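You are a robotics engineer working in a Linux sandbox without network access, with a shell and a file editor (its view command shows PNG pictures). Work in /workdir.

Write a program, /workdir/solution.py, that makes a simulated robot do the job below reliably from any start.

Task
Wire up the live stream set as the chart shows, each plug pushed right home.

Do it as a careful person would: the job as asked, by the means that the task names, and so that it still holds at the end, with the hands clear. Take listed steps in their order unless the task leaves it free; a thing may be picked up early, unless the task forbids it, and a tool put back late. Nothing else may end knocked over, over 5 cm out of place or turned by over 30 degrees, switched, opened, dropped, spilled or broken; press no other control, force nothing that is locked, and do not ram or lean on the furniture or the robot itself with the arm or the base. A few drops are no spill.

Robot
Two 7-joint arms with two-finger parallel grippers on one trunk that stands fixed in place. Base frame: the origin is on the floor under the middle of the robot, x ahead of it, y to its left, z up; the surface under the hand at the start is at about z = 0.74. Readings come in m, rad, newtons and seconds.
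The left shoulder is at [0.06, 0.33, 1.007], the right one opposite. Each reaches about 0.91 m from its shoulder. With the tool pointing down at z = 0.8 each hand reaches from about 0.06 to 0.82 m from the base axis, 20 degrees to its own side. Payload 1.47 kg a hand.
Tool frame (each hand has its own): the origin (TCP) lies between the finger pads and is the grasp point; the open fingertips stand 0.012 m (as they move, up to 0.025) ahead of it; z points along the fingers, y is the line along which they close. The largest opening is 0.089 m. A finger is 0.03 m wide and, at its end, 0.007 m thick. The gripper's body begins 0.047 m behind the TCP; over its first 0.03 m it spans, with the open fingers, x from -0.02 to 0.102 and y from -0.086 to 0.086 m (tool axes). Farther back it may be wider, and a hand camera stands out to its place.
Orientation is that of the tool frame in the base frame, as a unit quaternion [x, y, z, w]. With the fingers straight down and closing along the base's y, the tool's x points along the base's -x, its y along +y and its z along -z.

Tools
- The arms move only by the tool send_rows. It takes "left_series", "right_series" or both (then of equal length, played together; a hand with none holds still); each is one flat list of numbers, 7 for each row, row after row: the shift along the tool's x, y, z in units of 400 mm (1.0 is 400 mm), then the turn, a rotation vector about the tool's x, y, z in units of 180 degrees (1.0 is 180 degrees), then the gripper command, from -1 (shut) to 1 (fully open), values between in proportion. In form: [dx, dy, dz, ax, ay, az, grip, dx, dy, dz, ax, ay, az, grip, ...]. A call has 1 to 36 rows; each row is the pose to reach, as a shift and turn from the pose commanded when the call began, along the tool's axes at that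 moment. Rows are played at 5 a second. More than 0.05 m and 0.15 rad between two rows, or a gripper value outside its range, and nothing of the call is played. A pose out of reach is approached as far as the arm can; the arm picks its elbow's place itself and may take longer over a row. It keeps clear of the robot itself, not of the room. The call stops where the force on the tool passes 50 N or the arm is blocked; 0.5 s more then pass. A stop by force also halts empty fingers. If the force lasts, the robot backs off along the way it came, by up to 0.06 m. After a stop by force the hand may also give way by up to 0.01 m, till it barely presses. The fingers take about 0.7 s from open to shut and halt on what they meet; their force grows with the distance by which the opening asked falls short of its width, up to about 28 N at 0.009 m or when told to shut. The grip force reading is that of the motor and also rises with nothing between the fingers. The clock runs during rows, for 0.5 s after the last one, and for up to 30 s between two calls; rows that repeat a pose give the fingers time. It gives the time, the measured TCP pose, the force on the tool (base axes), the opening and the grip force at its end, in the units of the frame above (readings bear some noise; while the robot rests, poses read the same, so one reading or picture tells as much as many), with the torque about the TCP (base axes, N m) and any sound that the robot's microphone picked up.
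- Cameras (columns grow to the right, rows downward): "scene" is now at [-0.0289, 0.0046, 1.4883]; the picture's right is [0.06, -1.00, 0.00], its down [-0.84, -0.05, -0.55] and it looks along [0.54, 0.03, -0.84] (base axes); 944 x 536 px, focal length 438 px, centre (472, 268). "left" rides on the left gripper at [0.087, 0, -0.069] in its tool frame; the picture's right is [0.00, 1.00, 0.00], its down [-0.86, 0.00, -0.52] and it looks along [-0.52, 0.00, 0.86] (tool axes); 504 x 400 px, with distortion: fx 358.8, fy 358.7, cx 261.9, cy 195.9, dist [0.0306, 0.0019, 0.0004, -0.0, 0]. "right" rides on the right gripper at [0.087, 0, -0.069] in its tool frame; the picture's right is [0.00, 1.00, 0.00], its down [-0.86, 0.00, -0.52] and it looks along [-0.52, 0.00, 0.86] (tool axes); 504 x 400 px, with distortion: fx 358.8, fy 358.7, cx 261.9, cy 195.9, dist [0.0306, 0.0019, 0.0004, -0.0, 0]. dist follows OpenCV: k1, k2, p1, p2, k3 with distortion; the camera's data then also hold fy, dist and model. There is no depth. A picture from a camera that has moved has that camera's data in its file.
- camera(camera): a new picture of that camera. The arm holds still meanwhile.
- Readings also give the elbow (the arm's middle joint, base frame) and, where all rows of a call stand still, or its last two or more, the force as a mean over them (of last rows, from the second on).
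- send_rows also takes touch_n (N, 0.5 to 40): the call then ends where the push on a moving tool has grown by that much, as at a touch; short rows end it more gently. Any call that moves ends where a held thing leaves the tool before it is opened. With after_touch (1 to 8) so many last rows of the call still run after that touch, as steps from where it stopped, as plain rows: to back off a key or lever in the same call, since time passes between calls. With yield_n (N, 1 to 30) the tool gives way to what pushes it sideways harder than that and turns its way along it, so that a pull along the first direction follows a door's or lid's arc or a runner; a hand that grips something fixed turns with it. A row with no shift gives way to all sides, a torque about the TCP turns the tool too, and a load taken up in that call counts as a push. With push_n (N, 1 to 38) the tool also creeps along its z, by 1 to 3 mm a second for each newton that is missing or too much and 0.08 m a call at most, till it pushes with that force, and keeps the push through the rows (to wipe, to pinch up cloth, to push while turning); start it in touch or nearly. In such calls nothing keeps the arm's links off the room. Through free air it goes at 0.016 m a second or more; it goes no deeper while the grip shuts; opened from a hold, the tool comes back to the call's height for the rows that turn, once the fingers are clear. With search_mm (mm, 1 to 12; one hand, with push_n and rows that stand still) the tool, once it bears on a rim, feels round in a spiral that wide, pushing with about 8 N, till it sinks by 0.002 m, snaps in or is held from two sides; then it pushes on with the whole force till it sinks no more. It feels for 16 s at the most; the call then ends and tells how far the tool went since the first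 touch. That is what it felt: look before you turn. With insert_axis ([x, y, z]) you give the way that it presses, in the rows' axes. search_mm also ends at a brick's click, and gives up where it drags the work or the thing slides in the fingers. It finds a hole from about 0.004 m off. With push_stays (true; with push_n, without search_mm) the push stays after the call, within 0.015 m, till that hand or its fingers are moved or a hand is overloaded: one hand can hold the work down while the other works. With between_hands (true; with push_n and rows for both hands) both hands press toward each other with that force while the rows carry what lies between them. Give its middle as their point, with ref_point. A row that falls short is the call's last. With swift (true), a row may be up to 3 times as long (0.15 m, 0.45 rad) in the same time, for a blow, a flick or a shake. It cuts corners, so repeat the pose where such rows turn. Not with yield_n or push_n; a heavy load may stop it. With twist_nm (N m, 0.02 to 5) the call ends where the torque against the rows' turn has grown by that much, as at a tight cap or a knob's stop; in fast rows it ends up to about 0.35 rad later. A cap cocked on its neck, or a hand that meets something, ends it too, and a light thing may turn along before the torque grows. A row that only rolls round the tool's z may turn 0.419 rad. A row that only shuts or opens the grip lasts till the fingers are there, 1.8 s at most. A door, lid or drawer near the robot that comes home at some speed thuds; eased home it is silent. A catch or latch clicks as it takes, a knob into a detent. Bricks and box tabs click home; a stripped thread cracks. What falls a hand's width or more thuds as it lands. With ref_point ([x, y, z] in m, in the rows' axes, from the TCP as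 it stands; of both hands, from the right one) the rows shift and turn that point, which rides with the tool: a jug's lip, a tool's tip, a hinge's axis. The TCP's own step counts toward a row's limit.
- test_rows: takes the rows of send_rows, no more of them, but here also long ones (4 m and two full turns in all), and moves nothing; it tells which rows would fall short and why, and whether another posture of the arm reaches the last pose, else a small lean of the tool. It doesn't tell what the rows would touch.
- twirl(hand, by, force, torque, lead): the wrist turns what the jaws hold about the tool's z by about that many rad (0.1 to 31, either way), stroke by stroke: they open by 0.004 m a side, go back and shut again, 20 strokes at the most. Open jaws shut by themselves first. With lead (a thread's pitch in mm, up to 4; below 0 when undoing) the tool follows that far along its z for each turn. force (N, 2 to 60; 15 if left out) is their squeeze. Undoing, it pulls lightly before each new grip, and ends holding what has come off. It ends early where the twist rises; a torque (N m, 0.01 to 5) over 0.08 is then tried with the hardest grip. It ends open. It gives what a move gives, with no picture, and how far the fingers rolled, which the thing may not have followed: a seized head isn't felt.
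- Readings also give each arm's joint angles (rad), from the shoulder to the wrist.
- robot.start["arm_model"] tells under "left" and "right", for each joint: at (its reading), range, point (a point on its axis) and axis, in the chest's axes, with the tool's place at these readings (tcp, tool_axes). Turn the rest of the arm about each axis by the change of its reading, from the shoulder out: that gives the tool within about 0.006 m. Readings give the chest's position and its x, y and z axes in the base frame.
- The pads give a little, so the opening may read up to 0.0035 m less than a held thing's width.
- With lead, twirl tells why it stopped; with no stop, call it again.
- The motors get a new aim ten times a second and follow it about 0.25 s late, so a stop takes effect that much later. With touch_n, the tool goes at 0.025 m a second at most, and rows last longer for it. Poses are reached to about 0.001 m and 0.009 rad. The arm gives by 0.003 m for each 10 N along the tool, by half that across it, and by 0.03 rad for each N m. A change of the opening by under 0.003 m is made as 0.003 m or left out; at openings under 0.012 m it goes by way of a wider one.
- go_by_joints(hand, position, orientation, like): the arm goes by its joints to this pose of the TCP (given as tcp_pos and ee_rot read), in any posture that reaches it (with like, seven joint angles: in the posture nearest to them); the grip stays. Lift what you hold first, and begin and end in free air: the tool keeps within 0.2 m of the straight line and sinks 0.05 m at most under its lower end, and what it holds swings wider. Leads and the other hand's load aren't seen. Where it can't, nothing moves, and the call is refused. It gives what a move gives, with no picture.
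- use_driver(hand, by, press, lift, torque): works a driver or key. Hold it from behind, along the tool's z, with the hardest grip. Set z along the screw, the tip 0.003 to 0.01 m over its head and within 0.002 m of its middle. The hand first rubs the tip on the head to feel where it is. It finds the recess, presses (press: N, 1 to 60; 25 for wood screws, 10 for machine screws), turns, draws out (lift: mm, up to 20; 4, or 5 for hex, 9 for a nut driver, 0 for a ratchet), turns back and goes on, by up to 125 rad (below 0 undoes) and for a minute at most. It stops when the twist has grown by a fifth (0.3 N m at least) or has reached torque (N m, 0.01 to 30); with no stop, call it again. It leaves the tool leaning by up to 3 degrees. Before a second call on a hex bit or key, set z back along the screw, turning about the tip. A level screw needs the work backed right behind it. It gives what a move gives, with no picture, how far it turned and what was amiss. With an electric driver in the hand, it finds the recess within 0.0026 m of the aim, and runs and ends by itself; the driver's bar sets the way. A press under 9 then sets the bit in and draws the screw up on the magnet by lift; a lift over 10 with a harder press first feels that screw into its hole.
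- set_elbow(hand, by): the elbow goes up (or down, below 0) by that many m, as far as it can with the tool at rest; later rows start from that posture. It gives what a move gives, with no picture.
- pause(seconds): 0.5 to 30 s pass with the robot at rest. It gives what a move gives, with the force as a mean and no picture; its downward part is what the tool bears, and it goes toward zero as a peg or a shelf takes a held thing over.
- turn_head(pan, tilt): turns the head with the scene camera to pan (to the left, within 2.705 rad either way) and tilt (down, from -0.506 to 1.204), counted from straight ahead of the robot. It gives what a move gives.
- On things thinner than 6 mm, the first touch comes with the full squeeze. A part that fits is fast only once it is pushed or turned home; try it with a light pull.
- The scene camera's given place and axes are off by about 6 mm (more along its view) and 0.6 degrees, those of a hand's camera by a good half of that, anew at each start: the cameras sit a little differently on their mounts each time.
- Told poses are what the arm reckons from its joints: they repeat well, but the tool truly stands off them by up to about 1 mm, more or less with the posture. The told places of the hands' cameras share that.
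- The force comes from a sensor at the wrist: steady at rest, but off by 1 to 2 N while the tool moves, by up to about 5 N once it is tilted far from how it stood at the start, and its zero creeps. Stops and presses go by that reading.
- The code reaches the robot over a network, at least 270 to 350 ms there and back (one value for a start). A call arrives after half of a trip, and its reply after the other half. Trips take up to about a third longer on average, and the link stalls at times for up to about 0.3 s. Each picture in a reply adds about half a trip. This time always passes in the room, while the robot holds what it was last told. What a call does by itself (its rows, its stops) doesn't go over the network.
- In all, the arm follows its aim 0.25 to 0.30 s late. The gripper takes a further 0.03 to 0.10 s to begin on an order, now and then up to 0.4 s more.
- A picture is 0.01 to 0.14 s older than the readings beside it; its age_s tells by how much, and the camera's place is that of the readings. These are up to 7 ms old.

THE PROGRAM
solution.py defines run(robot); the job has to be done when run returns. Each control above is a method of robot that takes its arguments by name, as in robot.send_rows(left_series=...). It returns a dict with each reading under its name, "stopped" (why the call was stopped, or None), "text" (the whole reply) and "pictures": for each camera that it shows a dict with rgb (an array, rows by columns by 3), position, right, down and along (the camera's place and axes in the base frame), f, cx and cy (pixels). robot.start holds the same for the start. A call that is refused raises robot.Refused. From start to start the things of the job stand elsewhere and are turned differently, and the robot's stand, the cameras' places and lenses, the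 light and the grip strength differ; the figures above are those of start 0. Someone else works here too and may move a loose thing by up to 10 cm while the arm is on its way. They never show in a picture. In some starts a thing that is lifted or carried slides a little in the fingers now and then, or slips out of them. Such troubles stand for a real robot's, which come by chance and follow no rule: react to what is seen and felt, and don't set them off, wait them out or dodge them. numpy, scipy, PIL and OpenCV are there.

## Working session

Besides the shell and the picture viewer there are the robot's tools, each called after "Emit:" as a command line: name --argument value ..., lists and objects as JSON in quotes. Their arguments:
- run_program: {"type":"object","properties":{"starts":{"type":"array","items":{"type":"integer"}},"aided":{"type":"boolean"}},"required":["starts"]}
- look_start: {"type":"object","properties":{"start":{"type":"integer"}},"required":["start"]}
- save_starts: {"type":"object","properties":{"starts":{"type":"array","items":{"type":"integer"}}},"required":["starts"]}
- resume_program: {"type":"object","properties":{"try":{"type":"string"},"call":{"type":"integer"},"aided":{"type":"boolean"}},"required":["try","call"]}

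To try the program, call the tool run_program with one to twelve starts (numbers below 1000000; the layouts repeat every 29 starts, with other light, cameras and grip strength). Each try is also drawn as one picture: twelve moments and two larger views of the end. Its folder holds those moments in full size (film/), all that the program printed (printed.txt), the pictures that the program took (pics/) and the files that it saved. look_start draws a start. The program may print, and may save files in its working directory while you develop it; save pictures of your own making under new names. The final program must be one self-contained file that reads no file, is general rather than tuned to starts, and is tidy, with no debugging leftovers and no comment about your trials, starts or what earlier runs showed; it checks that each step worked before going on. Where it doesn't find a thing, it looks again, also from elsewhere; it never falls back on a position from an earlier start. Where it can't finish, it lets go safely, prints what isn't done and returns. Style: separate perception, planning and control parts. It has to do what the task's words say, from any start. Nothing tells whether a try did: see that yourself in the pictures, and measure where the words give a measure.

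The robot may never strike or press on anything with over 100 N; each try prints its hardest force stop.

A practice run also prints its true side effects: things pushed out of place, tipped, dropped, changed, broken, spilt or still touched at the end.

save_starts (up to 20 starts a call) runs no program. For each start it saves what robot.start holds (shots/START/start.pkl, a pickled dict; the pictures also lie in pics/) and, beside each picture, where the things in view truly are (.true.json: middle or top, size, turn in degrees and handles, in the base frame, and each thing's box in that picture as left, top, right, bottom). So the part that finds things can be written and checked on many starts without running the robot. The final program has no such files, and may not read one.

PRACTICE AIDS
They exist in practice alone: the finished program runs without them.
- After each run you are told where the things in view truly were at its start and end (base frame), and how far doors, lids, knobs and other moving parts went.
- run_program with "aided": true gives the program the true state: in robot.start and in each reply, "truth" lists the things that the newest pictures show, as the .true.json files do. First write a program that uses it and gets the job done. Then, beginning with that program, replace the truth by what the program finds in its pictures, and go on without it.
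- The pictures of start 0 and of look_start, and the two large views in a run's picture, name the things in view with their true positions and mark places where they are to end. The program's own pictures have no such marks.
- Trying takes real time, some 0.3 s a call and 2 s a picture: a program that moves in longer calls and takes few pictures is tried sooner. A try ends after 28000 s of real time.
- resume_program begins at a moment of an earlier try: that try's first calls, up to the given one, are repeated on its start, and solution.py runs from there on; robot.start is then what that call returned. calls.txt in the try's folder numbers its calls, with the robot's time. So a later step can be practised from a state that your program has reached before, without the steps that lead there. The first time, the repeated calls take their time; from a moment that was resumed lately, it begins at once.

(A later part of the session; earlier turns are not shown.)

View /workdir/v/a.png

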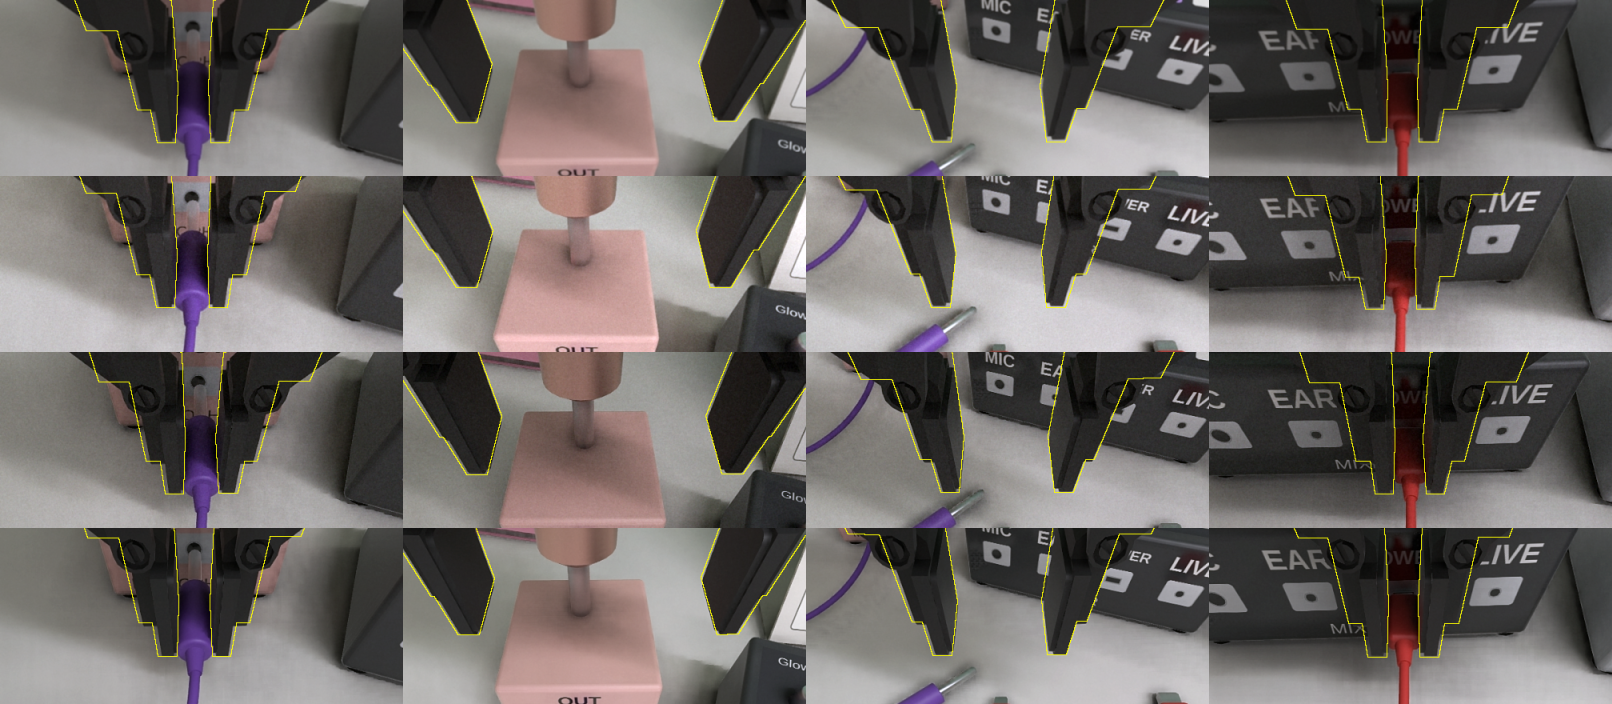

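View /workdir/v/b.png

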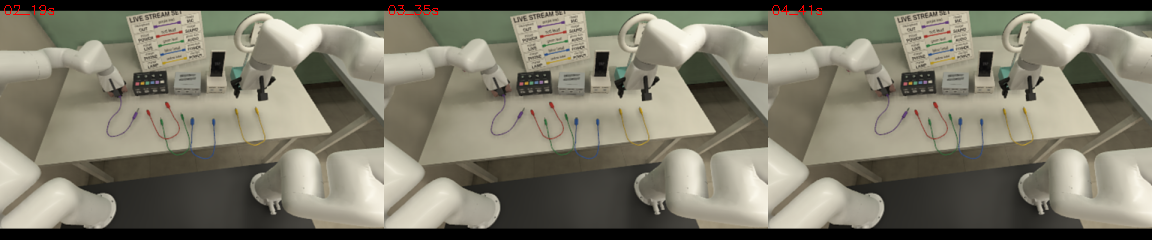

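```bash
cd /workdir && ls -la . src dev && cat src/p0_models.py src/p1_camera.py
```

```text
.:
total 40
drwxr-xr-x  9 agent agent 4096 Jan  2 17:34 .
drwxr-xr-x 22 root  root  4096 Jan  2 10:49 ..
drwxr-xr-x  2 agent agent 4096 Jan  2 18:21 dev
drwxr-xr-x  2 agent agent 4096 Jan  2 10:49 pics
drwxr-xr-x 20 agent agent 4096 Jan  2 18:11 runs
drwxr-xr-x 34 agent agent 4096 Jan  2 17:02 shots
-rw-r--r--  1 agent agent 3294 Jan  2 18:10 solution.py
drwxr-xr-x  2 agent agent 4096 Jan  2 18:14 src
drwxr-xr-x  3 agent agent 4096 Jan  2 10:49 start0
drwxr-xr-x  2 agent agent 4096 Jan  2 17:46 v

dev:
total 164
drwxr-xr-x 2 agent agent  4096 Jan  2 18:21 .
drwxr-xr-x 9 agent agent  4096 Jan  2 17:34 ..
-rw-r--r-- 1 agent agent  2272 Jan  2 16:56 ba.py
-rw-r--r-- 1 agent agent  2470 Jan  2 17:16 base.py
-rw-r--r-- 1 agent agent  1676 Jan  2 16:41 camu.py
-rw-r--r-- 1 agent agent 11024 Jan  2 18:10 devs.pkl
-rw-r--r-- 1 agent agent  1066 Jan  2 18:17 dl.py
-rw-r--r-- 1 agent agent   868 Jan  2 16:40 e1.py
-rw-r--r-- 1 agent agent  3150 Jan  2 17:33 e10.py
-rw-r--r-- 1 agent agent  1935 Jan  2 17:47 e11.py
-rw-r--r-- 1 agent agent   824 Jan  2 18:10 e12.py
-rw-r--r-- 1 agent agent  1108 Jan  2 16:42 e2.py
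-rw-r--r-- 1 agent agent  1828 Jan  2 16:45 e3.py
-rw-r--r-- 1 agent agent  1444 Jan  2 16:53 e4.py
-rw-r--r-- 1 agent agent  2538 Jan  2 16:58 e5.py
-rw-r--r-- 1 agent agent  2325 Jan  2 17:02 e6.py
-rw-r--r-- 1 agent agent  2613 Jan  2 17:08 e7.py
-rw-r--r-- 1 agent agent  2603 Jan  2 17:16 e8.py
-rw-r--r-- 1 agent agent  1943 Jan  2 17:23 e9.py
-rw-r--r-- 1 agent agent  1809 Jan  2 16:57 face.py
-rw-r--r-- 1 agent agent  2918 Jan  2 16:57 fing.py
-rw-r--r-- 1 agent agent   609 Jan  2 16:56 ld.py
-rw-r--r-- 1 agent agent   239 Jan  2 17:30 lib.py
-rw-r--r-- 1 agent agent   817 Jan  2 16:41 mont.py
-rw-r--r-- 1 agent agent   822 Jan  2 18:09 t1.py
-rw-r--r-- 1 agent agent   815 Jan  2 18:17 t10.py
-rw-r--r-- 1 agent agent  1059 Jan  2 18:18 t11.py
-rw-r--r-- 1 agent agent   946 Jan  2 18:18 t12.py
-rw-r--r-- 1 agent agent   968 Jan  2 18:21 t13.py
-rw-r--r-- 1 agent agent   941 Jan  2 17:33 t2.py
-rw-r--r-- 1 agent agent   953 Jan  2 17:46 t3.py
-rw-r--r-- 1 agent agent   566 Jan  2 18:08 t4.py
-rw-r--r-- 1 agent agent   475 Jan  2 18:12 t5.py
-rw-r--r-- 1 agent agent  1295 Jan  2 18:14 t6.py
-rw-r--r-- 1 agent agent  1471 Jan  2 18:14 t7.py
-rw-r--r-- 1 agent agent  2924 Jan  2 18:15 t8.py
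-rw-r--r-- 1 agent agent  1009 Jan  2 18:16 t9.py
-rw-r--r-- 1 agent agent  2763 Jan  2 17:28 txt.py
-rw-r--r-- 1 agent agent   238 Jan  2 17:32 v1.py

src:
total 44
drwxr-xr-x 2 agent agent  4096 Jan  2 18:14 .
drwxr-xr-x 9 agent agent  4096 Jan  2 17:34 ..
-rw-r--r-- 1 agent agent  7192 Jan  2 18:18 p0_models.py
-rw-r--r-- 1 agent agent  7943 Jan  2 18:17 p1_camera.py
-rw-r--r-- 1 agent agent 10639 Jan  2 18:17 p2_devices.py
-rw-r--r-- 1 agent agent  5958 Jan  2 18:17 p3_plugs.py
"""Wire up the live stream set as its chart shows, each plug pushed right home.

The file has four parts: models (what the things look like), perception
(pictures in, poses out), planning (geometry only) and control (robot moves).
Lengths are in metres and angles in radians unless a name says otherwise.
"""
from dataclasses import dataclass, field, replace
from functools import cached_property, lru_cache

import cv2
import numpy as np
from PIL import Image, ImageDraw, ImageFont
from scipy.ndimage import map_coordinates
from scipy.optimize import least_squares
from scipy.spatial import cKDTree
from scipy.spatial.transform import Rotation

# =============================================================================
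# Models
# =============================================================================

MM = 1e-3
DEG = np.pi / 180
UP = np.array([0.0, 0.0, 1.0])
TABLE_Z = 0.74
HANDS = ("left", "right")
SIDE = {"left": 1.0, "right": -1.0}

MAX_OPENING = 0.089
FINGER_LENGTH = 0.025        # from the TCP to the tips of nearly shut fingers
FINGER_WIDTH = 0.030
FINGER_THICKNESS = 0.007
FINGER_END = {0.089: 9.63 * MM, 0.040: 21.51 * MM, 0.015: 22.5 * MM}   # as seen, along tool z, by opening
# A finger and its linkage as boxes, in mm: across its width, out from its pad, back from its end.
FINGER_BOXES = (((-16, 16), (0, 7.5), (0, 40)), ((-8, 8), (0, 14.5), (11, 50)),
                ((-8, 9), (4, 23), (46, 60)), ((-8, 8), (6, 34), (60, 80)))


@dataclass(frozen=True)
class PlugKind:
    """A plug's shape. Its frame sits at the shoulder, x along the pin, z up."""
    name: str
    length: float
    width: float
    height: float
    rounding: float
    pin_length: float
    pin_width: float
    pin_height: float

    @property
    def is_round(self):
        return self.width == self.height


JACK = PlugKind("jack", *np.array([35.0, 15.0, 15.0, 0.2, 30.0, 6.35, 6.35]) * MM)
MINI_JACK = PlugKind("mini jack", *np.array([27.3, 12.0, 12.0, 0.2, 14.0, 3.5, 3.5]) * MM)
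BARREL = PlugKind("barrel", *np.array([29.0, 13.0, 13.0, 0.2, 9.5, 5.5, 5.5]) * MM)
USB_A = PlugKind("USB-A", *np.array([31.6, 18.0, 10.2, 2.4, 8.0, 12.0, 4.5]) * MM)
USB_C = PlugKind("USB-C", *np.array([27.4, 14.0, 9.6, 2.3, 6.0, 8.3, 2.5]) * MM)
SLEEVE_LENGTH = 11 * MM      # strain relief behind a plug's body
SLEEVE_RADII = (4.1 * MM, 2.9 * MM)
CORD_RADIUS = 2 * MM
LEAD_COLOURS = {"purple": (0.71, 0.50, 1.0), "red": (1.0, 0.34, 0.31), "green": (0.45, 1.0, 0.63),
                "blue": (0.30, 0.54, 1.0), "yellow": (1.0, 0.84, 0.22)}


@dataclass(frozen=True)
class Socket:
    label: str
    kind: PlugKind
    offset: float            # to the right of the front's middle
    label_size: tuple        # width and height of its lettering, in mm


@dataclass(frozen=True)
class DeviceKind:
    name: str
    width: float
    depth: float
    name_width_mm: float
    colour: tuple            # of the front, relative to the table top
    sockets: tuple

    def socket(self, label):
        return next(s for s in self.sockets if s.label == label)


DEVICES = {d.name: d for d in (
    DeviceKind("microphone", 0.100, 0.11, 72.6, (0.98, 0.77, 0.76), (
        Socket("OUT", JACK, 0.0, (26.7, 8.9)),)),
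    DeviceKind("mixer", 0.185, 0.12, 33.6, (0.25, 0.25, 0.26), (
        Socket("MIC", JACK, -66 * MM, (22.3, 9.1)),
        Socket("EAR", MINI_JACK, -22 * MM, (26.0, 9.1)),
        Socket("POWER", USB_C, 22 * MM, (33.1, 6.7)),
        Socket("LIVE", MINI_JACK, 66 * MM, (27.5, 9.1)))),
    DeviceKind("charger", 0.145, 0.12, 53.4, (0.71, 0.72, 0.75), (
        Socket("SOUND", USB_A, -46 * MM, (34.6, 7.0)),
        Socket("PHONE", USB_A, 0.0, (33.8, 7.0)),
        Socket("LAMP", BARREL, 46 * MM, (33.7, 8.5)))),
    DeviceKind("phone dock", 0.110, 0.12, 72.3, (0.86, 0.84, 0.83), (
        Socket("AUDIO", MINI_JACK, -24 * MM, (34.7, 7.7)),
        Socket("POWER", USB_C, 24 * MM, (33.1, 6.7)))),
    DeviceKind("ring light", 0.110, 0.13, 61.1, (0.48, 0.71, 0.70), (
        Socket("POWER", BARREL, 0.0, (33.1, 6.7)),)),
)}
FRONT_BOTTOM, FRONT_TOP = 5.2 * MM, 65 * MM      # heights above the table
NAME_HEIGHT, SOCKET_HEIGHT, LABEL_HEIGHT = 12.6 * MM, 34 * MM, 53.8 * MM
PLATE_SIZE = (22.4 * MM, 17 * MM)
HOLE_MARGIN = 0.6 * MM

# The chart: each lead's colour and the two sockets that it joins.
CHART = {
    "purple": (("microphone", "OUT"), ("mixer", "MIC")),
    "red": (("mixer", "POWER"), ("charger", "SOUND")),
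    "green": (("mixer", "LIVE"), ("phone dock", "AUDIO")),
    "blue": (("charger", "PHONE"), ("phone dock", "POWER")),
    "yellow": (("charger", "LAMP"), ("ring light", "POWER")),
}


def unit(vector):
    return vector / np.linalg.norm(vector, axis=-1, keepdims=True)


def wrap(angle):
    return (angle + np.pi) % (2 * np.pi) - np.pi


def heading(yaw):
    return np.array([np.cos(yaw), np.sin(yaw), 0.0])


def turn(yaw=0.0, pitch=0.0, roll=0.0):
    """Rotation matrix; a positive pitch dips the x axis."""
    return Rotation.from_euler("ZYX", [yaw, pitch, roll]).as_matrix()


def box_corners(*ranges):
    return np.stack(np.meshgrid(*ranges), axis=-1).reshape(-1, 3)


@dataclass(frozen=True, eq=False)
class Pose:
    """A frame: its origin and its axes (the columns)."""
    pos: np.ndarray
    axes: np.ndarray

    def __matmul__(self, other):
        return Pose(self.to_outer(other.pos), self.axes @ other.axes)

    def inverse(self):
        return Pose(-self.pos @ self.axes, self.axes.T)

    def to_outer(self, points):
        return self.pos + np.asarray(points) @ self.axes.T

    def to_inner(self, points):
        return (np.asarray(points) - self.pos) @ self.axes

    def shifted(self, step):
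        return Pose(self.pos + step, self.axes)

    def nudged(self, change):
        """Shifted and turned by six numbers along its own axes."""
        return self @ Pose(np.asarray(change[:3], float), Rotation.from_rotvec(change[3:]).as_matrix())

    def change_to(self, other):
        """The six numbers that nudge this pose onto the other."""
        return np.r_[self.to_inner(other.pos), Rotation.from_matrix(self.axes.T @ other.axes).as_rotvec()]

    @property
    def yaw(self):
        return float(np.arctan2(self.axes[1, 0], self.axes[0, 0]))


@dataclass(frozen=True, eq=False)
class Device:
    """A device on the table: the middle of its front and the way into it."""
    kind: DeviceKind
    x: float
    y: float
    yaw: float

    def front_point(self, right, height):
        right, height = np.broadcast_arrays(right, height)
        return (np.array([self.x, self.y, TABLE_Z]) + right[..., None] * heading(self.yaw - np.pi / 2)
                + height[..., None] * UP)

    def seat(self, label):
        """The pose of a plug that is right home in this socket."""
        return Pose(self.front_point(self.kind.socket(label).offset, SOCKET_HEIGHT), turn(self.yaw))

    def distance(self, points):
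        """How far points are from the footprint, seen from above."""
        local = Pose(self.front_point(0.0, 0.0), turn(self.yaw)).to_inner(points)[..., :2]
        half = np.array([self.kind.depth, self.kind.width]) / 2
        return np.linalg.norm(np.maximum(abs(local - [half[0], 0.0]) - half, 0.0), axis=-1)


# =============================================================================
# Perception: cameras
# =============================================================================

def told_camera_pose(picture):
    axes = np.array([picture["right"], picture["down"], picture["along"]], float).T
    return Pose(np.array(picture["position"], float), Rotation.from_matrix(axes).as_matrix())


def table_white(picture):
    """The colour of the table top in a picture that shows mostly the table."""
    rgb = np.asarray(picture["rgb"], np.float32)
    rows, columns = rgb.shape[:2]
    colours = rgb[rows // 4:rows * 5 // 8:2, columns // 4:columns * 3 // 4:2].reshape(-1, 3)
    level = colours.mean(axis=1)
    return np.median(colours[level >= np.percentile(level, 50)], axis=0)


class View:
    """A picture, in colours relative to the table top, with the lens and the pose of its camera."""

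    def __init__(self, picture, pose, white):
        self.rgb = np.asarray(picture["rgb"], np.float32) / white
        self.grey = self.rgb.mean(axis=2)
        self.pose = pose
        self.focal = np.array([picture["f"], picture.get("fy", picture["f"])], float)
        self.centre = np.array([picture["cx"], picture["cy"]], float)
        self.distortion = np.array(picture.get("dist", np.zeros(5)), float)
        self.unhidden = np.ones(self.grey.shape, np.float32)

    @cached_property
    def tint(self):
        """For each lead, how much of its hue each pixel holds."""
        chroma = self.rgb - self.grey[..., None]
        strength = (chroma ** 2).sum(axis=2)
        tints = {}
        for lead, colour in LEAD_COLOURS.items():
            own = np.float32(colour / np.mean(colour) - 1)
            along = chroma @ unit(own)
            tints[lead] = np.maximum(along - np.sqrt(np.maximum(strength - along ** 2, 0)), 0) / np.linalg.norm(own)
        return tints

    @cached_property
    def cover(self):
        """For each lead, the share of each pixel that it covers, whatever the shade."""
        return {lead: tint / (self.grey + np.float32(0.02)) for lead, tint in self.tint.items()}

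    def any_lead(self, but=None):
        return np.max([cover for lead, cover in self.cover.items() if lead != but], axis=0)

    def hide(self, corners):
        """Mark what lies behind a convex shape as hidden."""
        pixels = np.clip(self.project(corners), -2000, 2000).round().astype(np.int32)
        cv2.fillConvexPoly(self.unhidden, cv2.convexHull(pixels), 0.0)

    def hide_fingers(self, tool, opening):
        end = np.interp(-opening, -np.array(list(FINGER_END)), list(FINGER_END.values()))
        for box in FINGER_BOXES:
            for side in (1, -1):
                self.hide(tool.to_outer(box_corners(*box) * MM * [1, side, -1] + [0, side * opening / 2, end]))

    def project(self, points, pose=None):
        local = (pose or self.pose).to_inner(points)
        depth = np.maximum(local[..., 2], 1e-3)
        x, y = local[..., 0] / depth, local[..., 1] / depth
        k1, k2, p1, p2, k3 = self.distortion
        r2 = x * x + y * y
        gain = 1 + r2 * (k1 + r2 * (k2 + r2 * k3))
        bent = np.stack([x * gain + 2 * p1 * x * y + p2 * (r2 + 2 * x * x),
                         y * gain + 2 * p2 * x * y + p1 * (r2 + 2 * y * y)], axis=-1)
        return bent * self.focal + self.centre

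    def sees(self, pixels, margin=2):
        rows, columns = self.grey.shape
        return np.all((pixels >= margin) & (pixels < [columns - margin, rows - margin]), axis=-1)

    def sample(self, image, points):
        """The image's values at a grid of points in space."""
        pixels = np.clip(self.project(points), -9, 9999).astype(np.float32)
        return cv2.remap(image, pixels, None, cv2.INTER_LINEAR)

    def at_height(self, point, z):
        """Where the sight line through a point meets the level z."""
        ray = point - self.pose.pos
        return self.pose.pos + ray * (z - self.pose.pos[2]) / ray[..., 2:]


def read_pixels(image, pixels):
    return map_coordinates(image, [pixels[..., 1], pixels[..., 0]], order=1, mode="nearest")


def find_edges(image, pixels, normals, reach):
    """Along each normal, the place where the image rises most, and by how much per pixel."""
    steps = np.arange(-reach, reach + 0.01, 0.5)
    profiles = read_pixels(image, pixels[:, None] + steps[:, None] * normals[:, None])
    slopes = profiles[:, 2:] - profiles[:, :-2]
    rise = slopes.max(axis=1)
    peak = steps[1:-1][slopes.argmax(axis=1)]
    weights = np.maximum(slopes - 0.5 * rise[:, None], 1e-9) * (abs(steps[1:-1] - peak[:, None]) <= 1.5)
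    offset = weights @ steps[1:-1] / weights.sum(axis=1)
    return pixels + offset[:, None] * normals, rise


def finger_edges(opening):
    """Points on the fingers' straight outlines in the tool frame, and points just further along them."""
    end = FINGER_END[min(FINGER_END, key=lambda known: abs(known - opening))]
    edges = (((-11, 0.26, -1.42), (11, 0.26, -1.42), 8),        # mm: x, out from the pad, back from the end
             ((-15.24, 0.26, 26), (-15.24, 0.26, 4), 8),
             ((15.55, 3, 0), (15.55, 5.5, 0), 4),
             ((15.55, 7.02, 3), (15.55, 7.02, 11), 6),
             ((7.48, 14.01, 12), (7.48, 14.01, 23), 6))
    points = np.vstack([np.linspace(a, b, count) for a, b, count in edges])
    along = np.vstack([np.tile(unit(np.subtract(b, a)), (count, 1)) for a, b, count in edges])

    def both_fingers(side_step):
        mirrored = [(points + side * side_step * along) * MM * [1, side, -1] + [0, side * opening / 2, end]
                    for side in (1, -1)]
        return np.vstack(mirrored)
    return both_fingers(0.0), both_fingers(0.5)


def calibrate_mount(shots, told_mount):
    """The true pose of a hand camera in the tool frame, from the outlines of the fingers.

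    shots holds (picture, opening) pairs. Returns None if the outlines aren't seen clearly.
    """
    scenes = []
    for picture, opening in shots:
        view = View(picture, told_mount, np.float32(1.0))
        points, further = finger_edges(opening)
        tangent = unit(view.project(further) - view.project(points))
        image = cv2.GaussianBlur(view.grey, (0, 0), 0.7)
        scenes.append((view, image, points, tangent[:, ::-1] * [1, -1]))

    grid = np.arange(-14, 14.1, 1.0) * MM
    shifts = np.stack(np.meshgrid(grid, grid, grid), axis=-1).reshape(-1, 3)
    contrast = np.zeros(len(shifts))
    for view, image, points, outward in scenes:
        pixels = view.project(points - shifts[:, None])
        levels = np.log(image + 8)
        step = read_pixels(levels, pixels + 3 * outward) - read_pixels(levels, pixels - 3 * outward)
        contrast += np.clip(step, -0.5, 0.9).sum(axis=1)
    change = np.r_[shifts[contrast.argmax()] @ told_mount.axes, 0, 0, 0]

    spread = np.r_[[5 * MM] * 3, [0.3 * DEG] * 3]
    for reach in (6, 4, 3):
        found = [find_edges(image, view.project(points, told_mount.nudged(change)), outward, reach)
                 for view, image, points, outward in scenes]

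        def misses(trial):
            pose = told_mount.nudged(trial)
            return np.concatenate([((view.project(points, pose) - edges) * outward).sum(axis=1)[rise > 8]
                                   for (view, _, points, outward), (edges, rise) in zip(scenes, found)])
        change = robust_fit(misses, change, spread, noise=0.35)
    fitting = np.sum(abs(misses(change)) < 0.8) / sum(len(scene[2]) for scene in scenes)
    return told_mount.nudged(change) if fitting > 0.7 else None


def robust_fit(misses, start, spread, noise, expected=0.0):
    """Least squares that discounts outliers and draws the unknowns toward what is expected."""
    def terms(trial):
        scaled = misses(trial) / noise
        return np.r_[np.sign(scaled) * np.sqrt(2 * np.log1p(scaled ** 2 / 2)), (trial - expected) / spread]
    return least_squares(terms, start, x_scale=spread, max_nfev=40).x
```

```bash
cd /workdir && cat src/p2_devices.py src/p3_plugs.py
```

```text
# =============================================================================
# Perception: devices
# =============================================================================

DRAWING_STEP = 0.25 * MM
DRAWING_HEIGHTS = (74 * MM, -6 * MM)


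@lru_cache(maxsize=None)
def lettering(text, bold):
    sheet = Image.new("L", (60 * len(text) + 40, 100))
    ImageDraw.Draw(sheet).text((10, 5), text, fill=255, font=ImageFont.load_default(64), stroke_width=2 * bold)
    return np.asarray(sheet.crop(sheet.getbbox()), np.float32) / 255


def front_grid(kind, step, margin):
    """Places on a drawing of a device's front: to the right of its middle, and above the table."""
    count = int((kind.width / 2 + margin) / step)
    return np.meshgrid(np.arange(-count, count + 1) * step, np.arange(*DRAWING_HEIGHTS, -step))


@lru_cache(maxsize=None)
def front_drawing(kind, step, blur, margin):
    """How a device's front looks, in colours relative to the table top."""
    right, height = front_grid(kind, DRAWING_STEP, margin)
    colour = np.array(kind.colour)
    ink = 0.8 if colour.max() < 0.4 else 0.2
    drawing = np.ones(right.shape + (3,)) * colour

    def paint(cover, shade):
        drawing[:] += cover[..., None] * (shade - drawing)

    def write(text, bold, middle, level, size):
        letters = lettering(text, bold)
        column = ((right - middle) / (size[0] * MM) + 0.5) * letters.shape[1] - 0.5
        row = ((level - height) / (size[1] * MM) + 0.5) * letters.shape[0] - 0.5
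        paint(map_coordinates(letters, [row, column], order=1), ink)

    paint(height > FRONT_TOP, 1.2 * colour)
    paint((height < FRONT_BOTTOM) | (abs(right) > kind.width / 2 - 1 * MM), 0.7)
    write(kind.name.upper(), False, 0.0, NAME_HEIGHT, (kind.name_width_mm, 7.8))
    for socket in kind.sockets:
        across, up = abs(right - socket.offset), abs(height - SOCKET_HEIGHT)
        half = np.array([socket.kind.pin_width, socket.kind.pin_height]) / 2 + HOLE_MARGIN
        write(socket.label, True, socket.offset, LABEL_HEIGHT, socket.label_size)
        paint((across < PLATE_SIZE[0] / 2) & (up < PLATE_SIZE[1] / 2), 0.78 if min(colour) > 0.8 else 0.88)
        paint(np.hypot(across, up) < half[0] if socket.kind.is_round else (across < half[0]) & (up < half[1]), 0.12)
    drawing = cv2.GaussianBlur(drawing.astype(np.float32), (0, 0), blur / DRAWING_STEP)
    wanted_right, wanted_height = front_grid(kind, step, margin)
    pixels = np.stack([wanted_right - right[0, 0], height[0, 0] - wanted_height], axis=-1) / DRAWING_STEP
    return cv2.remap(drawing, pixels.astype(np.float32), None, cv2.INTER_LINEAR, borderMode=cv2.BORDER_REPLICATE)


def detail(image, scale):
    """An image less its slow shading."""
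    return image - cv2.GaussianBlur(image, (0, 0), scale)


def likeness(image, pattern):
    """Correlation with a pattern at each place, marked down where the image is much fainter than the pattern."""
    rows, columns = pattern.shape
    pattern = pattern - pattern.mean()
    product = cv2.matchTemplate(image, pattern, cv2.TM_CCORR) / pattern.size
    power = cv2.boxFilter(image * image, -1, (columns, rows), anchor=(0, 0))[:len(product), :product.shape[1]]
    return product / (pattern.std() * np.sqrt(power + 0.1 * pattern.var()))


def search_front(view, kind, middle, reach, yaws, step):
    """The best matches (score, device) for a front within reach (ahead, sideways) of a place."""
    image = view.rgb
    pixel = np.linalg.norm(np.r_[middle, TABLE_Z] - view.pose.pos) / view.focal[0]
    drawing = front_drawing(kind, step, round(max(0.9 * pixel, 0.6 * step), 4), -3 * MM)
    if step > 1.5 * pixel:
        image = cv2.GaussianBlur(image, (0, 0), 0.5 * step / pixel)
    tint, pattern = drawing.mean(axis=(0, 1)), detail(drawing.mean(axis=2), 8 * MM / step)
    spare = int(16 * MM / step)
    count = int((reach[1] + kind.width / 2) / step)
    right, height = np.meshgrid(np.arange(-count, count + 1) * step,
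                                DRAWING_HEIGHTS[0] - np.arange(-spare, len(drawing) + spare) * step)
    rows, columns = drawing.shape[:2]
    matches = []
    for yaw in yaws:
        depth_reach = reach[0] + reach[1] * abs(np.sin(yaw))
        for ahead in np.arange(-depth_reach, depth_reach + 0.01, 0.02):
            plane = Device(kind, *(middle + ahead * heading(yaw)[:2]), yaw)
            strip = view.sample(image, plane.front_point(right, height))
            score = likeness(detail(strip.mean(axis=2), 8 * MM / step), pattern)
            seen = cv2.boxFilter(strip, -1, (columns, rows), anchor=(0, 0))[:score.shape[0], :score.shape[1]]
            ratio = np.log((seen + 0.02) / (tint + 0.02))
            score -= 3 * ratio.std(axis=2) + 0.5 * np.maximum(abs(ratio.mean(axis=2)) - 0.25, 0)
            row, column = np.unravel_index(score.argmax(), score.shape)
            point = plane.front_point(right[0, column + columns // 2], SOCKET_HEIGHT + (spare - row) * step)
            x, y, _ = view.at_height(point, TABLE_Z + SOCKET_HEIGHT)
            if abs(x - middle[0]) < reach[0] + 0.02:
                matches.append((float(score[row, column]), Device(kind, x, y, yaw)))
    matches.sort(key=lambda match: -match[0])
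    distinct = []
    for score, device in matches:
        if all(np.hypot(device.x - other.x, device.y - other.y) > 0.04 for _, other in distinct):
            distinct.append((score, device))
    return distinct[:3]


@dataclass(frozen=True)
class Mark:
    """A patch of a front that can be matched; its precision (across, up) is in mm."""
    name: str
    place: tuple
    half_size: tuple
    precision: tuple
    mix: tuple = (1.0, 1.0, 1.0)


def front_marks(kind):
    marks = []
    for socket in kind.sockets:
        marks.append(Mark(socket.label, (socket.offset, SOCKET_HEIGHT),
                          (socket.kind.pin_width / 2 + 3.5 * MM, 6.5 * MM), (0.1, 0.12)))
        marks.append(Mark("label " + socket.label, (socket.offset, LABEL_HEIGHT),
                          (socket.label_size[0] / 2 * MM + 2 * MM, 7 * MM), (0.5, 0.3)))
    quarter = kind.name_width_mm / 4 * MM
    hue = tuple(np.subtract(kind.colour, np.mean(kind.colour)))
    for side in (-1, 1):
        marks.append(Mark(f"name {side}", (side * quarter, NAME_HEIGHT), (quarter + 1 * MM, 5.5 * MM), (2.0, 0.25)))
        if np.linalg.norm(hue) > 0.1:
            marks.append(Mark(f"corner {side}", (side * (kind.width / 2 - 3 * MM), FRONT_BOTTOM + 3 * MM),
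                              (8 * MM, 8 * MM), (1.0, 0.5), hue))
    return marks


def partial_likeness(image, seen, pattern):
    """Correlation with a pattern at each place, over the pixels that are seen; 0 where too few are."""
    image, pattern = image - image.mean(), pattern - pattern.mean()
    everywhere = np.ones_like(pattern)

    def total(values, weights):
        return cv2.matchTemplate(values * seen, weights, cv2.TM_CCORR)
    count = total(1, everywhere) + 1e-6
    image_mean, pattern_mean = total(image, everywhere) / count, total(1, pattern) / count
    image_power = total(image ** 2, everywhere) / count - image_mean ** 2
    pattern_power = total(1, pattern ** 2) / count - pattern_mean ** 2
    product = total(image, pattern) / count - image_mean * pattern_mean
    enough = (count > 0.35 * pattern.size) & (pattern_power > 0.5 * pattern.var())
    return enough * product / np.sqrt(np.maximum(image_power * pattern_power, 1e-14))


def match_marks(view, device, reach):
    """Where the marks of a front are really seen: (mark, a point on its sight line)."""
    step = 0.5 * MM
    pixel = np.linalg.norm(device.front_point(0.0, SOCKET_HEIGHT) - view.pose.pos) / view.focal[0]
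    drawing = front_drawing(device.kind, step, round(max(1.1 * pixel, 0.4 * MM), 4), 6 * MM)
    right, height = front_grid(device.kind, step, 6 * MM)
    unhidden = cv2.erode(view.unhidden * (view.any_lead() < 0.45), np.ones((3, 3)))
    spare = int(reach / step)
    found = []
    for mark in front_marks(device.kind):
        columns = np.flatnonzero(abs(right[0] - mark.place[0]) <= mark.half_size[0])
        rows = np.flatnonzero(abs(height[:, 0] - mark.place[1]) <= mark.half_size[1])
        points = device.front_point(*np.meshgrid(
            right[0, columns[0]] + np.arange(-spare, len(columns) + spare) * step,
            height[rows[0], 0] - np.arange(-spare, len(rows) + spare) * step))
        mix = np.float32(mark.mix)
        score = partial_likeness(view.sample(view.rgb, points) @ mix, np.floor(view.sample(unhidden, points) + 0.01),
                                 drawing[np.ix_(rows, columns)] @ mix)
        row, column = np.unravel_index(score.argmax(), score.shape)
        if score[row, column] > 0.6 and 0 < row < 2 * spare and 0 < column < 2 * spare:
            across = column - spare + peak_offset(score[row, column - 1:column + 2])
            down = row - spare + peak_offset(score[row - 1:row + 2, column])
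            found.append((mark, device.front_point(mark.place[0] + across * step, mark.place[1] - down * step)))
    return found


def peak_offset(values):
    bend = values[0] - 2 * values[1] + values[2]
    return float(0.5 * (values[0] - values[2]) / bend) if bend < -1e-9 else 0.0


def refine_front(view, device, reaches=(8 * MM, 4 * MM, 2.5 * MM), yaw_spread=8 * DEG):
    """The exact pose of a front from a near view, and the names of the marks that agree with it.

    The device is None when too little of the front is recognised.
    """
    first = np.array([device.x, device.y, device.yaw])
    for reach in reaches:
        found = match_marks(view, device, reach)
        if len(found) < 2:
            return None, set()
        rays = np.array([point for _, point in found]) - view.pose.pos
        places = np.array([mark.place for mark, _ in found])
        precision = np.array([mark.precision for mark, _ in found])

        def misses(trial):
            plane = Pose(np.r_[trial[:2], TABLE_Z], turn(trial[2]))
            eye, ray = plane.to_inner(view.pose.pos), rays @ plane.axes
            hits = eye - ray * eye[0] / ray[:, :1]
            return (hits[:, 1:] * [-1, 1] - places) / MM

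        pose = np.array([device.x, device.y, device.yaw])
        for slack in (reach / MM / 4, 0.0):
            pose = robust_fit(lambda trial: (misses(trial) / (precision + slack)).ravel(), pose,
                              np.array([0.02, 0.02, yaw_spread]), noise=1.0, expected=first)
        device = Device(device.kind, *pose)
    agreeing = {mark.name for (mark, _), miss in zip(found, abs(misses(pose)) - 2 * precision) if miss.max() < 0.6}
    return (device, agreeing) if len(agreeing) >= 2 else (None, set())


# =============================================================================
# Perception: leads and plugs
# =============================================================================

def table_grid(middle, reach, step, z):
    """A level grid of points, its rows along x and its columns along y."""
    x, y = (middle[i] + np.arange(-int(reach[i] / step), int(reach[i] / step) + 1) * step for i in (0, 1))
    return np.stack(np.broadcast_arrays(x[:, None], y[None], z), axis=-1)


@lru_cache(maxsize=None)
def plug_pattern(kind, yaw, step):
    """Weights for a plug seen from above, centred on its body: positive on it, negative around it."""
    local = table_grid((0, 0), [kind.length / 2 + 20 * MM] * 2, step, 0.0) @ turn(yaw)
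    along, across = local[..., 0], abs(local[..., 1])
    beside, beyond = across - kind.width / 2, abs(along) - kind.length / 2
    body = (beside < -0.5 * MM) & (beyond < -0.5 * MM)
    tail = (along < 0) & (beyond > 0) & (beyond < 18 * MM)
    parts = ((body, 0.42), (tail & (across < 1.6 * MM), 0.08),
             ((beyond < 0) & (beside > 1.5 * MM) & (beside < 5 * MM), -0.22),
             (tail & (beyond > 4 * MM) & (across > 5 * MM) & (across < 9 * MM), -0.12),
             ((along > 0) & (beyond > 4 * MM) & (beyond < 14 * MM) & (across < 5 * MM), -0.16))
    return sum(part * weight / part.sum() for part, weight in parts).astype(np.float32)


def search_plugs(view, lead, kind, grid, allowed=True):
    """Plugs of one lead and kind on a level grid, best first: (score, pose). A clear plug scores near 1."""
    step = grid[1, 0, 0] - grid[0, 0, 0]
    own = np.clip(view.sample(view.cover[lead], grid) / 0.3 - 1, -1, 1)
    others = view.sample(view.any_lead(but=lead), grid)
    known = (view.sample(view.unhidden, grid) > 0.5) & allowed & ((others < 0.3) | (own > 0))
    signs = np.where(known, own, -0.2).astype(np.float32)
    yaws = np.arange(-180, 180, 10) * DEG
    scores = np.array([cv2.filter2D(signs, -1, plug_pattern(kind, yaw, step)) for yaw in yaws])
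    best = scores.max(axis=0)
    found = []
    while best.max() > 0.4 and len(found) < 4:
        place = np.unravel_index(best.argmax(), best.shape)
        around = scores[(slice(None), *place)]
        index = around.argmax()
        yaw = yaws[index] + 10 * DEG * peak_offset(around.take([index - 1, index, index + 1], mode="wrap"))
        found.append((float(best[place]), Pose(grid[place] + heading(yaw) * kind.length / 2, turn(yaw))))
        best[np.linalg.norm(grid - grid[place], axis=-1) < 0.02] = 0
    return found


@lru_cache(maxsize=None)
def plug_parts(kind):
    """The body and the sleeve as convex shapes: (corners, radius of the rounding about them)."""
    angles = np.arange(24) * np.pi / 12

    def ring(x, radius):
        return np.c_[np.full(24, x), radius * np.cos(angles), radius * np.sin(angles)]

    ends = (-kind.rounding, kind.rounding - kind.length)
    half_width, half_height = kind.width / 2 - kind.rounding, kind.height / 2 - kind.rounding
    if kind.is_round:
        body = np.vstack([ring(x, half_width) for x in ends])
    else:
        body = np.array([(x, y * half_width, z * half_height) for x in ends for y in (-1, 1) for z in (-1, 1)])
    sleeve = np.vstack([ring(-kind.length, SLEEVE_RADII[0]), ring(-kind.length - SLEEVE_LENGTH, SLEEVE_RADII[1])])
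    return (body, kind.rounding), (sleeve, 0.0)


def plug_outline(view, kind, pose):
    """Points along a plug's outline: their place in the plug, the way out in the picture, and the rounding in pixels."""
    points, outward, rounding = [], [], []
    for corners, radius in plug_parts(kind):
        pixels = view.project(pose.to_outer(corners)).astype(np.float32)
        hull = cv2.convexHull(pixels, returnPoints=False).ravel()
        for a, b in zip(hull, np.roll(hull, -1)):
            side = pixels[b] - pixels[a]
            count = int(np.clip(np.linalg.norm(side) / 3, 1, 12))
            points += [corners[a] + (corners[b] - corners[a]) * (i + 0.5) / count for i in range(count)]
            outward += [unit(np.array([side[1], -side[0]]))] * count
            rounding += [radius] * count
    depth = view.pose.to_inner(pose.to_outer(points))[:, 2]
    return np.array(points), np.array(outward), np.array(rounding) * view.focal[0] / depth


def fit_plug(views, lead, kind, expected, spread, reaches=(8, 4, 2.5)):
    """The pose of a plug from its outline in some views, and the share of the outline that fits in the worst.

    spread tells how far the pose may be expected to differ, along and about the plug's own axes.
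    """
    change = np.zeros(7)
    spread = np.r_[spread, 0.3]          # the last unknown is how much blur swells the outline
    for reach in reaches:
        pose, traced = expected.nudged(change[:6]), []
        for view in views:
            points, outward, rounding = plug_outline(view, kind, pose)
            pixels = view.project(pose.to_outer(points)) + rounding[:, None] * outward
            edges, rise = find_edges(-cv2.GaussianBlur(view.tint[lead], (0, 0), 0.7), pixels, outward, reach)
            inside, outside = (read_pixels(view.cover[lead], edges + side * outward) for side in (-2.5, 3))
            clear = view.sees(edges, 4) & (rise > 0.01) & (inside > 0.5) & (outside < 0.5)
            traced.append((view, points[clear], outward[clear],
                           edges[clear] - (rounding[:, None] * outward)[clear], len(points)))

        def misses_by_view(trial):
            pose = expected.nudged(trial[:6])
            return [((view.project(pose.to_outer(points)) - edges) * outward).sum(axis=1) + trial[6]
                    for view, points, outward, edges, _ in traced]
        change = robust_fit(lambda trial: np.concatenate(misses_by_view(trial)), change, spread, noise=reach / 5)
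    fitting = min(np.sum(abs(misses) < 1.0) / count for misses, (*_, count) in zip(misses_by_view(change), traced))
    return expected.nudged(change[:6]), fitting
```

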